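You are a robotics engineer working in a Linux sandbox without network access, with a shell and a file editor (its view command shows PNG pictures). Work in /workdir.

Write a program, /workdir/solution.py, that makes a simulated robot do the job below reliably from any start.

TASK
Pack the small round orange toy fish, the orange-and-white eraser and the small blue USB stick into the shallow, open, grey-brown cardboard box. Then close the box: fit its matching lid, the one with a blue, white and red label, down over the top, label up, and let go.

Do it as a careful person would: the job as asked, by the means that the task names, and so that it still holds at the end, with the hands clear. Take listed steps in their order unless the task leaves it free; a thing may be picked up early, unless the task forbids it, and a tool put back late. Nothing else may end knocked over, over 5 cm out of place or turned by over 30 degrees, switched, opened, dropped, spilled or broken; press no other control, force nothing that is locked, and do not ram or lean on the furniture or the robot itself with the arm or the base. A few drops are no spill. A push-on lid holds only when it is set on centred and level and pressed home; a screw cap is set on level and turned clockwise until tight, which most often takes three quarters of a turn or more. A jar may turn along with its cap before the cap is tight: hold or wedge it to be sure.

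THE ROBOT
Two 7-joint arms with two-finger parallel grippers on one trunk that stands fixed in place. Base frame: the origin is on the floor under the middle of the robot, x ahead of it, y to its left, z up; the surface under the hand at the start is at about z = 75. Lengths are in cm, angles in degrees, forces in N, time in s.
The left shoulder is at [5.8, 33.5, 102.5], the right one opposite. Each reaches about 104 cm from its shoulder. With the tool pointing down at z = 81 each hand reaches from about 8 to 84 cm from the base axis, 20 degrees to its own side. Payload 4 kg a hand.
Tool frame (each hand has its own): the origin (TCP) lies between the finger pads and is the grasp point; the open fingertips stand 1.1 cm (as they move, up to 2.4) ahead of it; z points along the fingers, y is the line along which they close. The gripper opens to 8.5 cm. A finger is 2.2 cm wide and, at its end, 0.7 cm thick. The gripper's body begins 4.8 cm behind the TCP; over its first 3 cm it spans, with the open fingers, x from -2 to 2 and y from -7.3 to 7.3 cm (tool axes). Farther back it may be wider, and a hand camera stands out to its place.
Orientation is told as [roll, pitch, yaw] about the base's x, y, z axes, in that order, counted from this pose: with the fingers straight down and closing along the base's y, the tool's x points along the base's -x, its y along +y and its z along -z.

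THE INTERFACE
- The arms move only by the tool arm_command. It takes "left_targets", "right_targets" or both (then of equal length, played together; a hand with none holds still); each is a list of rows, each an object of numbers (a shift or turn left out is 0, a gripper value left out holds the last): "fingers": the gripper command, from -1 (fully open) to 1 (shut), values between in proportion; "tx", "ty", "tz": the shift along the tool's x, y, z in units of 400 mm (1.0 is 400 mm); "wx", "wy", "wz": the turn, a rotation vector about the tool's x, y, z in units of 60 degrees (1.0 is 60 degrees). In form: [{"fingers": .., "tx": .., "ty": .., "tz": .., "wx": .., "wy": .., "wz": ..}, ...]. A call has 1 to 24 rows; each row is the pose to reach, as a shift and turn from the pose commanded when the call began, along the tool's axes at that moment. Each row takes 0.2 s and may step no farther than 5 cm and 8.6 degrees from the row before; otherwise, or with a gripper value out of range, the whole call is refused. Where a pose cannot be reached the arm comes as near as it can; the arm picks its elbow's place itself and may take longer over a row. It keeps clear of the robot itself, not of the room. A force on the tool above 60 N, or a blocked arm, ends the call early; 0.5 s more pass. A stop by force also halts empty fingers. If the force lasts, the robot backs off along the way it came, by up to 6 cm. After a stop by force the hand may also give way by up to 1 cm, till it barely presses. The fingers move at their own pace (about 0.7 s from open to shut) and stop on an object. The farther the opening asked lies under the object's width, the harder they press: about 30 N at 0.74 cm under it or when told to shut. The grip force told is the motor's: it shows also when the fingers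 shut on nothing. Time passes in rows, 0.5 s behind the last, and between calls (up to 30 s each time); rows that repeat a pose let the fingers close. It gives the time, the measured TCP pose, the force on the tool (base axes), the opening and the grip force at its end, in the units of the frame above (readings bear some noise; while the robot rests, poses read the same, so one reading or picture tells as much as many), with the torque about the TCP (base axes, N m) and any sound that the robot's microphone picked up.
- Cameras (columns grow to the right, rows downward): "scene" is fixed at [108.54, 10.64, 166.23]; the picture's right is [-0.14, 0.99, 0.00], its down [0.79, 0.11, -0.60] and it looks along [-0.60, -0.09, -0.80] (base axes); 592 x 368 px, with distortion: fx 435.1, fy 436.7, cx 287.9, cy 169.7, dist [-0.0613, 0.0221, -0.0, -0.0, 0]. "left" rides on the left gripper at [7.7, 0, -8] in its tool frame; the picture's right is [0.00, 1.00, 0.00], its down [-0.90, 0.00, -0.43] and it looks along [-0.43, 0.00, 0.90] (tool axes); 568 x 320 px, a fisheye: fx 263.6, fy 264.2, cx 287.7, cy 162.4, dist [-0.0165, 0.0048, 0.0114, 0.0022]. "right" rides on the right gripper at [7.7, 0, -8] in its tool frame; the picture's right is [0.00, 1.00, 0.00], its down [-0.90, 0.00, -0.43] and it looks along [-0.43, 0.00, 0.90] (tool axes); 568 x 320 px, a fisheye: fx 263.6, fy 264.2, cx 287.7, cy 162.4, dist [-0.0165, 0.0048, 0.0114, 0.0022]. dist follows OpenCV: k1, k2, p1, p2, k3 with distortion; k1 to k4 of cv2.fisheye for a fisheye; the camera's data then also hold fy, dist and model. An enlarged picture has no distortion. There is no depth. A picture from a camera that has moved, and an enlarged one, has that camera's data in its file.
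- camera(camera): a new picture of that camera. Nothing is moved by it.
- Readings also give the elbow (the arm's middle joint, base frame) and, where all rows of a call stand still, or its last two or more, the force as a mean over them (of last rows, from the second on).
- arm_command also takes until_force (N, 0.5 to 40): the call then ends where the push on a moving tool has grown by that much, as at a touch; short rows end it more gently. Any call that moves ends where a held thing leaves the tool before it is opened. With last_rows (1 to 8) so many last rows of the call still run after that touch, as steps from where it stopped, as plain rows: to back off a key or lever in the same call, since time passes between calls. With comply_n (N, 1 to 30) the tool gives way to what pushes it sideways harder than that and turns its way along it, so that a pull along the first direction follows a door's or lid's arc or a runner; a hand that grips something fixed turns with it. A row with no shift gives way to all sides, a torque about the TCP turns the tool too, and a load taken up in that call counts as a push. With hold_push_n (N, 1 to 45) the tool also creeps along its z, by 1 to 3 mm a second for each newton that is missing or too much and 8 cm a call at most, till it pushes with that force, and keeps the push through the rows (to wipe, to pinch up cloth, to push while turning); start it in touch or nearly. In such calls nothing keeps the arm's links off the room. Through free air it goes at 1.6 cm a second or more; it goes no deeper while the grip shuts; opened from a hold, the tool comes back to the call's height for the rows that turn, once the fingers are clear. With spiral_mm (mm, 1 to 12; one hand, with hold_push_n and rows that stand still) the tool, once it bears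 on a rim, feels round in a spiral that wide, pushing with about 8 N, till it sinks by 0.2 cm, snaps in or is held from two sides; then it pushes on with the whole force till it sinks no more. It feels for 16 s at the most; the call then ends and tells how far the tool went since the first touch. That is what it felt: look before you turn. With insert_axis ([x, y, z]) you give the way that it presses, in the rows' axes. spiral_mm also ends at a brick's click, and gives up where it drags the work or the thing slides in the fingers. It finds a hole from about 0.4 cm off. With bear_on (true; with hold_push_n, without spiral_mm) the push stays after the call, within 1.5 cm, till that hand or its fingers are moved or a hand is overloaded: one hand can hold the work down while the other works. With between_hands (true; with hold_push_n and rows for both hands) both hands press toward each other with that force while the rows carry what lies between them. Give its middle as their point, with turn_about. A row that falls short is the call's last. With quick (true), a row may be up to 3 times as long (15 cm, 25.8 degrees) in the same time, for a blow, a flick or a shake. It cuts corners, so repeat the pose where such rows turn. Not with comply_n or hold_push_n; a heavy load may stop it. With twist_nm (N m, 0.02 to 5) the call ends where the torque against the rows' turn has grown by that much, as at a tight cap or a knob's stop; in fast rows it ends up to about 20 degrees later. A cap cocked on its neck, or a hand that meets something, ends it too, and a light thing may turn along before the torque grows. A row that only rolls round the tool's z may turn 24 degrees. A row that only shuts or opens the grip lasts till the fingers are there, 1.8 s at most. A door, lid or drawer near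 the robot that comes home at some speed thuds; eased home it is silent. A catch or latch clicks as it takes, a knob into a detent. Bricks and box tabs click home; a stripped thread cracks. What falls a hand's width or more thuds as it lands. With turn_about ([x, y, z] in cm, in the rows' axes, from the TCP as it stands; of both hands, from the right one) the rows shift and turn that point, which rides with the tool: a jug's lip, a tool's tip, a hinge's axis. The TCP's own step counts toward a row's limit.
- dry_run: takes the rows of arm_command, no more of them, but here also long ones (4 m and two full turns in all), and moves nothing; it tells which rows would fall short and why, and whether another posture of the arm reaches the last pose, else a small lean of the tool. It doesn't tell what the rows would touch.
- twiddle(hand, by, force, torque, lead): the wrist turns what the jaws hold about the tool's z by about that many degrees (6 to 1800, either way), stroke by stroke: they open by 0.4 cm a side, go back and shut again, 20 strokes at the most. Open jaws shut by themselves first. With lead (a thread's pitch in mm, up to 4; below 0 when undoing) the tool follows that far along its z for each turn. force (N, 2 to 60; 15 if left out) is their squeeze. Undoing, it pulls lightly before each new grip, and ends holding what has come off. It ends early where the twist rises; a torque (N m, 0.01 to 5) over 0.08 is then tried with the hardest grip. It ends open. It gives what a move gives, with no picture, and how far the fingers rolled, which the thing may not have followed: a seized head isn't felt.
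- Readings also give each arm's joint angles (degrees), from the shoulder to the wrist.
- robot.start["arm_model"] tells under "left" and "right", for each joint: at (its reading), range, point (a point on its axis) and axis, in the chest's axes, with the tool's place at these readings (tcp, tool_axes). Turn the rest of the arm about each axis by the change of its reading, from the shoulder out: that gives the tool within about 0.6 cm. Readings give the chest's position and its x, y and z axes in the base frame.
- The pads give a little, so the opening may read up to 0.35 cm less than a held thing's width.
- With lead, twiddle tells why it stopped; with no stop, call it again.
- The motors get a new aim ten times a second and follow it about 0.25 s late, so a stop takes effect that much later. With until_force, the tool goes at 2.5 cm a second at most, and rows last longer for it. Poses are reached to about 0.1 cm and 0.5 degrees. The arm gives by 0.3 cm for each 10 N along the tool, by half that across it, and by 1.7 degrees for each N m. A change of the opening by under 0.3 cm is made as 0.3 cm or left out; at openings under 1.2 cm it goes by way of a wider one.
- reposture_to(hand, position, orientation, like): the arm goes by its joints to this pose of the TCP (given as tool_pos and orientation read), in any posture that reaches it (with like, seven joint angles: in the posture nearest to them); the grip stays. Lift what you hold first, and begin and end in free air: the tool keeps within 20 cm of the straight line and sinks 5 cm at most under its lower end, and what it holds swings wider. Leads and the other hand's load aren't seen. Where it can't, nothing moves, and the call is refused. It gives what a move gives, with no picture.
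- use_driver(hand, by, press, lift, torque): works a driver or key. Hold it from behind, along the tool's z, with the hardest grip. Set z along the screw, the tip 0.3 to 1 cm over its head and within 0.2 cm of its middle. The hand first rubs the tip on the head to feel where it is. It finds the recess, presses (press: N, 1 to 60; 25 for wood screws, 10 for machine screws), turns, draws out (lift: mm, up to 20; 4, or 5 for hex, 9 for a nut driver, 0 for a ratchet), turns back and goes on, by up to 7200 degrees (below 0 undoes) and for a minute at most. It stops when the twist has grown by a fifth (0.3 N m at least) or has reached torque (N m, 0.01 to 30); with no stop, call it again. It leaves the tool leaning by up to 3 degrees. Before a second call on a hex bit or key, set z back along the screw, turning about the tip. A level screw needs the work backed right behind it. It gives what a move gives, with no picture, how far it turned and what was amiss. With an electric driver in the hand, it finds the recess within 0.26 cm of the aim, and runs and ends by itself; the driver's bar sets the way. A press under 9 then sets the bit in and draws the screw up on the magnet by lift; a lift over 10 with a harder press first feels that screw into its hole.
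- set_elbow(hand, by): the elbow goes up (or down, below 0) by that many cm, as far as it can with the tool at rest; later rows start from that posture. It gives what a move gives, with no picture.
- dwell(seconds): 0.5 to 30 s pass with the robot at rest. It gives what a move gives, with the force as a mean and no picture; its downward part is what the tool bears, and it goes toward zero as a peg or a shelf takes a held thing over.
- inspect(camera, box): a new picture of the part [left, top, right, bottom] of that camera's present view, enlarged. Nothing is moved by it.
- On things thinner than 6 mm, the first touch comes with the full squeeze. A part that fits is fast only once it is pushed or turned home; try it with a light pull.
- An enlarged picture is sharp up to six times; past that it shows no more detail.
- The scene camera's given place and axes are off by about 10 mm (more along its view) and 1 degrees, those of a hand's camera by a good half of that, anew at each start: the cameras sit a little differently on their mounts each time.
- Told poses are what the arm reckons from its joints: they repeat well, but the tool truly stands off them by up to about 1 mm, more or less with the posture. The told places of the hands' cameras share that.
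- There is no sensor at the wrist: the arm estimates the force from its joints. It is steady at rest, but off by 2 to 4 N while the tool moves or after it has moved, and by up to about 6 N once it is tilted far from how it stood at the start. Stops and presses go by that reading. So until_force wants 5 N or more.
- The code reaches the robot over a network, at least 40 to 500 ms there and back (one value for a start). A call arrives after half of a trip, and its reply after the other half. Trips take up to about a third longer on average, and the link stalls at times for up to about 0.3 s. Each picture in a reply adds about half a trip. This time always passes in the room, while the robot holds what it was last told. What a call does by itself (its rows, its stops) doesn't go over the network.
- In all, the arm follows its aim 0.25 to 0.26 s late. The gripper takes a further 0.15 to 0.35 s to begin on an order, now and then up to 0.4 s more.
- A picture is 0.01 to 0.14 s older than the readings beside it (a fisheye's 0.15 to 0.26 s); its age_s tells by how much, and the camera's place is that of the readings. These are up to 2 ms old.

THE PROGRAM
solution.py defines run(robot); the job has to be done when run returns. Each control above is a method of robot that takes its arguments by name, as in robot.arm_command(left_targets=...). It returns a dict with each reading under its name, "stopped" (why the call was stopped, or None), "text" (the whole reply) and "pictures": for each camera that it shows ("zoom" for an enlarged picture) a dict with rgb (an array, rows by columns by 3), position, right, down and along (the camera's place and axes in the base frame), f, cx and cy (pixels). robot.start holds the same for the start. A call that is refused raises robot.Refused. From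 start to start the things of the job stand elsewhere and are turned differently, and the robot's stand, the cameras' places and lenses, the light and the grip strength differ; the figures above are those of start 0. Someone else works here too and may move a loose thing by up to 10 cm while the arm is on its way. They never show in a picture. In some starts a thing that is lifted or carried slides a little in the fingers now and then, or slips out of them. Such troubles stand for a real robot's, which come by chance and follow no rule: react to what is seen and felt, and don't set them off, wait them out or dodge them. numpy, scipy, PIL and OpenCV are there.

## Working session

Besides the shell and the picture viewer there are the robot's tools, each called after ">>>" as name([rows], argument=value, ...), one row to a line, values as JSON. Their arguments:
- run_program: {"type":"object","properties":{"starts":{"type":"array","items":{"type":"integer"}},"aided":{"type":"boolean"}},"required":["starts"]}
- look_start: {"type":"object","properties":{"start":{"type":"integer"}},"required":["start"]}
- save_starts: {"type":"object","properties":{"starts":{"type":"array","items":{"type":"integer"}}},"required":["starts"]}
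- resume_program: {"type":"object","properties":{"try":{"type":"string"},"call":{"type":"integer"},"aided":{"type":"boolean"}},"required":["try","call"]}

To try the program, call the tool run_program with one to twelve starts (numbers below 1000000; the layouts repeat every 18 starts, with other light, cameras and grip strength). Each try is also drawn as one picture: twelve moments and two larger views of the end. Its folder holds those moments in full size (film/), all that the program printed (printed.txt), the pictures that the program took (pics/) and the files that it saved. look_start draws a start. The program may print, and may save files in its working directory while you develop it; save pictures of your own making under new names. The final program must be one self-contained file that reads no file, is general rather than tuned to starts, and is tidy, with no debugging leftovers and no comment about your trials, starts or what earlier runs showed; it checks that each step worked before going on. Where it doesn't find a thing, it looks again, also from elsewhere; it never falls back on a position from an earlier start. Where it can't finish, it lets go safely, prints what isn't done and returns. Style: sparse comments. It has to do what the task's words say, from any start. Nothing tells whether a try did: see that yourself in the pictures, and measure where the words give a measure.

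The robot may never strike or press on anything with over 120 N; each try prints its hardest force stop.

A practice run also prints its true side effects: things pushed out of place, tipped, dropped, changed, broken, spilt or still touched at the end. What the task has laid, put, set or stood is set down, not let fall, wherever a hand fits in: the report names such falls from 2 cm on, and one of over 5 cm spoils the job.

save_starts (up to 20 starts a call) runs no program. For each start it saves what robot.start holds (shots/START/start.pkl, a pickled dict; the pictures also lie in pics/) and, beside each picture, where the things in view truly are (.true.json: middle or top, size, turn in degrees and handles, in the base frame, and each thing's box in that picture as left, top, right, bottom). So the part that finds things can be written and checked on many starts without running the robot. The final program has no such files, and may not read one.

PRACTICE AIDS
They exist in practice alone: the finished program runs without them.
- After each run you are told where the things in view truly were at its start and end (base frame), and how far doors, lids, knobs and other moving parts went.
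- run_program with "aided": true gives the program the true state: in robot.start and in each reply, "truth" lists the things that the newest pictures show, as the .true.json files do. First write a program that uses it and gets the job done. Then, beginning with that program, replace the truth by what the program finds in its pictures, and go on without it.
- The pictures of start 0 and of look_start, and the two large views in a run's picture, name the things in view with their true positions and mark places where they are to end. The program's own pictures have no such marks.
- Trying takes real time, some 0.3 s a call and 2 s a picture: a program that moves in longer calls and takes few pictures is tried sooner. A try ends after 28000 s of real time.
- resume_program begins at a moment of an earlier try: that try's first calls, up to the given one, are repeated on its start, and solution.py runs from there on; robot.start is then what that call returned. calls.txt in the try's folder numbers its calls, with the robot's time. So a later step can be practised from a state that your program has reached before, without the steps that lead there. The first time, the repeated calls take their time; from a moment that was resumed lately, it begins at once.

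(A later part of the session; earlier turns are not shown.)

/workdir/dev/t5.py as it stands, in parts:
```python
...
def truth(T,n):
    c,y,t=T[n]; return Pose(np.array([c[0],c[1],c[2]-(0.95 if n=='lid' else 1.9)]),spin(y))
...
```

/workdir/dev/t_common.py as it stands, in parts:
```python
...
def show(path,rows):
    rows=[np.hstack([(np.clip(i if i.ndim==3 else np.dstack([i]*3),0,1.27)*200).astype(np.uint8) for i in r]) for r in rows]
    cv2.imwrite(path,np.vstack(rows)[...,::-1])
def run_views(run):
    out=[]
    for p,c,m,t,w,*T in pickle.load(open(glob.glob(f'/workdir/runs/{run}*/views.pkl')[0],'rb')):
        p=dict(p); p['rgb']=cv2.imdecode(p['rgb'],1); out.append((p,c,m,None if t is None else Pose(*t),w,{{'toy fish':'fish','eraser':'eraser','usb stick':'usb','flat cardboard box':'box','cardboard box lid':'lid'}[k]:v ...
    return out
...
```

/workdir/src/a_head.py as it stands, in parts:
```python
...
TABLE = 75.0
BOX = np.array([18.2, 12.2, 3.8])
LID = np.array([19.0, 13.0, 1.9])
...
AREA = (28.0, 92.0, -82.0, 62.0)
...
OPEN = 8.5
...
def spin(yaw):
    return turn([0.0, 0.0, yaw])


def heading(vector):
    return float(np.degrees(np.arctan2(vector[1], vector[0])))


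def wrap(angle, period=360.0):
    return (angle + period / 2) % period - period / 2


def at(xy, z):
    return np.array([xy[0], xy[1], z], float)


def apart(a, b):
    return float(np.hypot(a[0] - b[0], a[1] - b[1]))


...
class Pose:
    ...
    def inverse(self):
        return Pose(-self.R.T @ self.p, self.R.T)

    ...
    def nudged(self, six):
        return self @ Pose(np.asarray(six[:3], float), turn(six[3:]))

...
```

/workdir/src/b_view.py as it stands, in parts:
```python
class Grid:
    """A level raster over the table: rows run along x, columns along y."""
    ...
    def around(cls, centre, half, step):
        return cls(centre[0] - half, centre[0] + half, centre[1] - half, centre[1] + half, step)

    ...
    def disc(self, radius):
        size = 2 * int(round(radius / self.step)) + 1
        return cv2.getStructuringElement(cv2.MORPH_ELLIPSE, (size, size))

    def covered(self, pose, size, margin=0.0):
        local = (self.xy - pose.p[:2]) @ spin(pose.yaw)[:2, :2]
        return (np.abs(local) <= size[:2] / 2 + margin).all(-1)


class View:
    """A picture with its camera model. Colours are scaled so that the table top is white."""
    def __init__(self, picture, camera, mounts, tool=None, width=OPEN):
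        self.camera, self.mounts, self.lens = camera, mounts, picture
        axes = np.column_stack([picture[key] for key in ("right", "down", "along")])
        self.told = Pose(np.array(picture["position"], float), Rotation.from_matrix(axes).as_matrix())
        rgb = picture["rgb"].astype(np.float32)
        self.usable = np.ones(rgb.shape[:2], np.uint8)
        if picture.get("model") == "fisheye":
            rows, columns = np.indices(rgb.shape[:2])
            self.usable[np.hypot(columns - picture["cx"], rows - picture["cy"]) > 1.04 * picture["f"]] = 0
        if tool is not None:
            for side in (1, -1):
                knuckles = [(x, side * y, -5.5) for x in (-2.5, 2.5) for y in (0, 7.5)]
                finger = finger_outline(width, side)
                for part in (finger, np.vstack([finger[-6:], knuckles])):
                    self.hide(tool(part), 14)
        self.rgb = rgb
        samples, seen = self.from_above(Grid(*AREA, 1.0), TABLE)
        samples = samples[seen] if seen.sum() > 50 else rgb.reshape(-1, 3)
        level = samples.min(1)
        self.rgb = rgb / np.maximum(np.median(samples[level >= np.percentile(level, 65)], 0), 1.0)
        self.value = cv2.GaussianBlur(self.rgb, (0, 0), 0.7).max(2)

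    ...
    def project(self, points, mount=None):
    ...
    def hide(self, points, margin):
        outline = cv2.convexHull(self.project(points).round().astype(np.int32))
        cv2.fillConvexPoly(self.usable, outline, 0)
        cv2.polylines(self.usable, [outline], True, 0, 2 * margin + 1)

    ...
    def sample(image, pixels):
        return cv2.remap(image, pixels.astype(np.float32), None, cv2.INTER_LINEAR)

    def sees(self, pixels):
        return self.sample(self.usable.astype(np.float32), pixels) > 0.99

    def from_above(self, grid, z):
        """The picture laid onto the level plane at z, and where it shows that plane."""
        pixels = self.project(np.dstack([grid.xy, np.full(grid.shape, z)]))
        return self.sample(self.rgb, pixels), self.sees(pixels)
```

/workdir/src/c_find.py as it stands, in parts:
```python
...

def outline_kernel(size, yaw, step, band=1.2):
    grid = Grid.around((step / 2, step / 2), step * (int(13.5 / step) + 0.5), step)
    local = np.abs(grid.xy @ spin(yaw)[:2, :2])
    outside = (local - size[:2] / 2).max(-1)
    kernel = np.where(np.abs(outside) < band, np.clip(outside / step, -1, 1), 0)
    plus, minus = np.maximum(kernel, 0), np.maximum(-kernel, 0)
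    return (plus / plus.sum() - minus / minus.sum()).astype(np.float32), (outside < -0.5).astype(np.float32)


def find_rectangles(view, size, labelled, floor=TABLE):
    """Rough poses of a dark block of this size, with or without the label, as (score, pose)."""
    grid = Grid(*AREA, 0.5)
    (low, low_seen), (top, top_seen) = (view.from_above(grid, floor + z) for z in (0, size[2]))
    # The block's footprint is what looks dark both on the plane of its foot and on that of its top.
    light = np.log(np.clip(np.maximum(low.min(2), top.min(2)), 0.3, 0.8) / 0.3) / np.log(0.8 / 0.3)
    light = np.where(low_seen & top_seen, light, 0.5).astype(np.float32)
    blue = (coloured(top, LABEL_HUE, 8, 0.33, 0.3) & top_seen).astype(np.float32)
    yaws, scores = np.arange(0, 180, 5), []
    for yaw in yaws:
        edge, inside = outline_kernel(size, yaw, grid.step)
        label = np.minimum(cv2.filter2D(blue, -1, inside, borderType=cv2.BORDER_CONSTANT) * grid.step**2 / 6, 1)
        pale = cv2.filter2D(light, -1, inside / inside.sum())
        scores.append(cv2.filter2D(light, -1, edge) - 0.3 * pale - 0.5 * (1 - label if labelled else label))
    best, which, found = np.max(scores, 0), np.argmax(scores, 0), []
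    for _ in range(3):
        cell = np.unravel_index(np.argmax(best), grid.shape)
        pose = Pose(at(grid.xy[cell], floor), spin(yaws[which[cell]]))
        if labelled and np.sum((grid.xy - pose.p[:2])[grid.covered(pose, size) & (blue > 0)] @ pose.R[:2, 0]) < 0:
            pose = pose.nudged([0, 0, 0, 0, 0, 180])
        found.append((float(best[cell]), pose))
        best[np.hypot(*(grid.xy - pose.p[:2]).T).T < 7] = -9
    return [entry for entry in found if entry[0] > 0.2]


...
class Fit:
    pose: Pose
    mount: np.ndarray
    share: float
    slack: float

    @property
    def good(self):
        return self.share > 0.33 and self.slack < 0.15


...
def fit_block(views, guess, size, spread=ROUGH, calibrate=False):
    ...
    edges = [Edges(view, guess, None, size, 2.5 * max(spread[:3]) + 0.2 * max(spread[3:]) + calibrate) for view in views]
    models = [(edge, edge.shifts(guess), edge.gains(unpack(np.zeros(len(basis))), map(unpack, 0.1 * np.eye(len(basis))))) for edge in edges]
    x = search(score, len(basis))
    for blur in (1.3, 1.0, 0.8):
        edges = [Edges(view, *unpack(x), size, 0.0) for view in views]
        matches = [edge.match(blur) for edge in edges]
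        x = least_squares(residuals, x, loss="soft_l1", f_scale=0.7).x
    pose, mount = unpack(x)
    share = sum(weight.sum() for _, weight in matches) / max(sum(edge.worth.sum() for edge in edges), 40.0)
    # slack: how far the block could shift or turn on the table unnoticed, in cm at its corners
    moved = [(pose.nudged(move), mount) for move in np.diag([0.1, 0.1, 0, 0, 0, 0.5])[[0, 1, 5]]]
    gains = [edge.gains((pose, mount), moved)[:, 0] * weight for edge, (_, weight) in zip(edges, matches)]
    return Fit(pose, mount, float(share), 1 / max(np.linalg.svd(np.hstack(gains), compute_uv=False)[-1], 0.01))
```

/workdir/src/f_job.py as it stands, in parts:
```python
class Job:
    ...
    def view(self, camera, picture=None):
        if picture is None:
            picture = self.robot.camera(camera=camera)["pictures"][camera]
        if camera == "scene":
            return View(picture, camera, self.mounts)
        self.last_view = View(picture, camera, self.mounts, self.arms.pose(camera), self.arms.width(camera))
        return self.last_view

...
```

View /workdir/view/m.png

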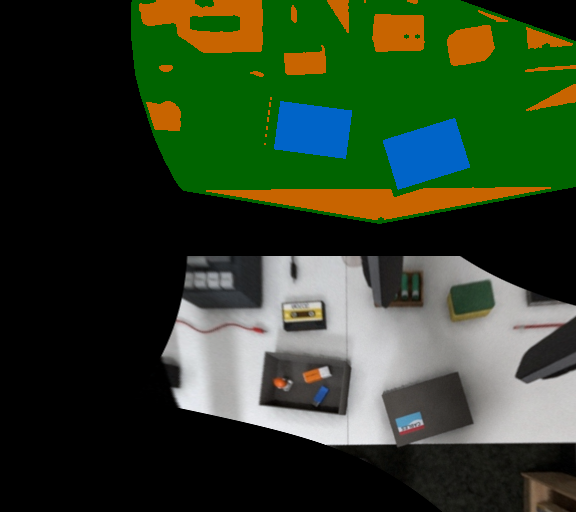

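```bash
cd /workdir; python3 - <<'E'
s=open('src/c_find.py').read()
b=s.index('def outline_kernel')
s='''@dataclass(frozen=True)
class Item:
    name: str
    hue: float
    patch: tuple  # length and width of the coloured part
    patch_height: float
    tail: float  # length of the rest, at one end of the coloured part
    gap: float  # under the fingertips when it is gripped

    @property
    def room(self):
        return np.array([self.patch[0] + 2 * self.tail, self.patch[1]])


FISH = Item("toy fish", 18.5, (2.6, 2.3), 2.0, 0.6, 0.9)
ERASER = Item("eraser", 24.0, (4.0, 2.25), 1.1, 2.2, 0.15)
STICK = Item("USB stick", 218.0, (4.0, 1.8), 0.7, 1.2, 0.15)
ITEMS = (FISH, ERASER, STICK)
LABEL_HUE = 201.0
LABEL_AT = np.array([5.035, 2.02])
LABEL = np.array([6.05, 4.05])


@dataclass
class Sighting:
    """The middle of an item's coloured part, with x toward its tail."""

    pose: Pose
    misfit: float

    @property
    def p(self):
        return self.pose.p


def coloured(rgb, hue, spread, saturation, value):
    hsv = cv2.cvtColor(rgb, cv2.COLOR_RGB2HSV)
    return (np.abs(wrap(hsv[..., 0] - hue)) < spread) & (hsv[..., 1] > saturation) & (hsv[..., 2] > value)


def bare(rgb):
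    """Where the table top shows, lit or shaded."""
    low, high = rgb.min(-1), rgb.max(-1)
    return (low > 0.48) & (high - low < 0.22 * high)


def tail_first(view, item, pose):
    """The pose turned toward the end at which the item's sides go on past its coloured part."""
    along = item.patch[0] / 2 + np.linspace(0.3, item.tail - 0.1, 8)
    across = np.linspace(-0.6, 0.6, 25) * item.patch[1]
    points = np.array([[(x, y, item.patch_height) for y in across] for x in along])
    ends = [pose, pose.nudged([0, 0, 0, 0, 0, 180])]
    return max(ends, key=lambda end: np.abs(np.diff(view.sample(view.value, view.project(end(points))).mean(0))).sum())


def item_patches(view, item, grid, boxed):
    """Sightings of the item's coloured part; boxed marks the cells that lie in the box."""
    rgb, seen = view.from_above(grid, TABLE + item.patch_height)
    mask = coloured(rgb, item.hue, 12, 0.48, np.where(boxed, 0.14, 0.25)) & seen
    mask = cv2.morphologyEx(mask.astype(np.uint8), cv2.MORPH_CLOSE, grid.disc(0.25))
    labels, _ = ndimage.label(ndimage.binary_fill_holes(mask))
    hsv, table, found = cv2.cvtColor(rgb, cv2.COLOR_RGB2HSV), bare(rgb) | boxed, []
    for index in np.flatnonzero(np.bincount(labels.ravel())[1:] * grid.step**2 > 1.2) + 1:
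        blob = labels == index
        corners = cv2.boxPoints(cv2.minAreaRect(grid.xy[blob].astype(np.float32)))
        along, across = sorted((corners[1] - corners[0], corners[2] - corners[1]), key=np.linalg.norm)[::-1]
        size = np.array([np.linalg.norm(along), np.linalg.norm(across)]) + grid.step / 2
        if size[0] > 7.0:
            continue
        away = ndimage.distance_transform_edt(~blob) * grid.step
        ring = table[(away > 0.8) & (away < 1.8) & seen]
        hue, saturation, _ = np.median(hsv[blob], 0)
        misfit = (
            abs(wrap(hue - item.hue)) / 4
            + max(0.0, 0.62 - saturation) / 0.08
            + abs(np.log(size[0] / item.patch[0])) / 0.3
            + abs(np.log(size[1] / item.patch[1])) / 0.6
            + max(0.0, 0.55 - ring.sum() / max(ring.size, 1)) / 0.15
            + 2.0 * (not seen[away < 0.25].all())
        )
        if item is FISH:
            depth = ndimage.distance_transform_edt(blob)
            centre = grid.xy[depth > 0.8 * depth.max()].mean(0)
            spokes = grid.xy[blob] - centre
            pose = Pose(at(centre, TABLE), spin(heading(spokes[np.argmax(np.hypot(*spokes.T))])))
        else:
            pose = tail_first(view, item, Pose(at(corners.mean(0), TABLE), spin(heading(along))))
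        found.append(Sighting(pose, float(misfit)))
    return found


def find_items(view, grid, box, limit):
    """For each item its sightings, the likeliest first. A patch counts only for the item that it fits best."""
    boxed = np.zeros(grid.shape, bool) if box is None else grid.covered(box, BOX, 0.5)
    found = {item: item_patches(view, item, grid, boxed) for item in ITEMS}
    rivals = sum(found.values(), [])

    def fits_best(seen):
        return seen.misfit <= min([limit] + [rival.misfit for rival in rivals if apart(rival.p, seen.p) < 1.3])

    return {item: sorted(filter(fits_best, found[item]), key=lambda seen: seen.misfit) for item in ITEMS}


'''+s[b:]
s=s.replace('''def find_rectangles(view, size, labelled, floor=TABLE):
    """Rough poses of a dark block of this size, with or without the label, as (score, pose)."""
    grid = Grid(*AREA, 0.5)
''','''def find_rectangles(view, size, floor=TABLE):
    """Rough poses of the box or, known by its label, the lid, as (score, pose)."""
    grid, labelled = Grid(*AREA, 0.5), size is LID
''')
s=s.replace("    share: float\n","    shares: np.ndarray  # for each view, how much of the outline was found\n").replace("self.share > 0.33 and","self.shares.mean() > 0.33 and")
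s=s.replace("    share = sum(weight.sum() for _, weight in matches) / max(sum(edge.worth.sum() for edge in edges), 40.0)\n",
"    shares = np.array([weight.sum() / max(edge.worth.sum(), 20.0) for edge, (_, weight) in zip(edges, matches)])\n").replace("float(share), 1 /","shares, 1 /")
open('src/c_find.py','w').write(s)
s=open('src/b_view.py').read()
s=s.replace('''                    self.hide(tool(part), 14)
''','''                    self.hide(tool(part), 14)
            if width < OPEN - 0.5:
                self.hide(tool(list(product((-4.2, 4.2), (-width / 2, width / 2), (0.0, 3.5)))), 4)
''')
open('src/b_view.py','w').write(s)
E
cat > dev/t8.py <<'E'
__name__='x'
exec(open('/workdir/dev/t5.py').read())
N={FISH:'fish',ERASER:'eraser',STICK:'usb'}; A={i:[] for i in ITEMS}
for run in sys.argv[1:]:
    R=run_views(run); M=pickle.load(open(f'/workdir/dev/M_{run}.pkl','rb'))
    for i,(p,c,m,t,w,T) in enumerate(R):
        if t is None or i<11 or w<8 or 'box' not in T or T['lid'][0][2]>76: continue
        v=View(p,c,M,t,w)
        for it in ITEMS:
            if N[it] not in T: continue
            P=np.array(T[N[it]][0]); q=v.project(P[None])[0]
            if apart(v.pose().p,P)>11 or P[2]>77.5 or v.pose().p[2]>105 or not v.sees(q[None,None])[0,0] or q[1]<25: continue
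            B=truth(T,'box'); F=find_items(v,Grid.around(P,12,0.1),B,3.0)[it]
            if not F: print('miss',run,i,it.name,q); continue
            d=F[0].pose.inverse()(P); A[it].append([d[0],d[1],wrap(F[0].pose.yaw-T[N[it]][1]),F[0].misfit,len(F),P[2]])
            if it is ERASER and d[0]<0.5 or it is STICK and abs(wrap(A[it][-1][2]-A[it][0][2]))>20: print('tail',run,i,it.name,np.array(A[it][-1]))
for it in ITEMS: a=np.array(A[it]); print(it.name,len(a),np.median(a,0),np.percentile(a,5,0),np.percentile(a,95,0))
E
python3 dev/t8.py 009_start{1,2,3,4,5,6}
```

```text
tail 009_start2 15 eraser [ -1.18  -0.06 179.52   0.19   1.    75.6 ]
tail 009_start2 18 eraser [ -1.15  -0.12 179.93   0.3    1.    75.6 ]
toy fish 26 [-0.09 -0.02 89.98  0.63  1.   76.9 ] [-0.3  -0.2  84.83  0.28  1.   76.5 ] [ 0.05  0.12 93.17  1.1   1.   76.9 ]
eraser 36 [ 1.07 -0.04  0.32  0.47  1.   75.6 ] [ 0.41 -0.16 -0.96  0.24  1.   75.6 ] [ 1.34  0.11 45.98  0.91  1.   76.  ]
USB stick 15 [-0.01 -0.04 89.65  0.43  1.   75.4 ] [-0.09 -0.14 88.25  0.27  1.   75.4 ] [ 0.14  0.18 91.74  1.88  1.   75.8 ]
```

```bash
cd /workdir; python3 - <<'E'
s=open('src/c_find.py').read()
a=s.index('def tail_first'); b=s.index('def item_patches')
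s=s[:a]+'''def tail_first(view, item, pose):
    """The pose turned toward the end at which the three edges of a pale tail show."""
    start, half, z = item.patch[0] / 2, item.patch[1] / 2, item.patch_height
    steps, spots = np.linspace(-0.45, 0.25, 8), np.linspace(0.15, 0.9, 6)
    edges = [[[(start + u * item.tail, side * (half + d), z) for d in steps] for u in spots] for side in (1, -1)]
    edges.append([[(start + item.tail + d, (2 * u - 1) * half, z) for d in steps] for u in spots])

    def sharpness(end):
        return sum(np.abs(np.diff(view.sample(view.value, view.project(end(edge))).mean(0))).max() ** 0.5 for edge in edges)

    return max([pose, pose.nudged([0, 0, 0, 0, 0, 180])], key=sharpness)


'''+s[b:]
open('src/c_find.py','w').write(s)
E
python3 dev/t8.py 009_start{1,2,3,4,5,6}
```

```text
toy fish 26 [-0.09 -0.02 89.98  0.63  1.   76.9 ] [-0.3  -0.2  84.83  0.28  1.   76.5 ] [ 0.05  0.12 93.17  1.1   1.   76.9 ]
eraser 36 [ 1.08 -0.01  0.23  0.47  1.   75.6 ] [ 1.   -0.16 -0.96  0.24  1.   75.6 ] [ 1.34  0.11  0.7   0.91  1.   76.  ]
USB stick 15 [-0.01 -0.04 89.65  0.43  1.   75.4 ] [-0.09 -0.14 88.25  0.27  1.   75.4 ] [ 0.14  0.18 91.74  1.88  1.   75.8 ]
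```

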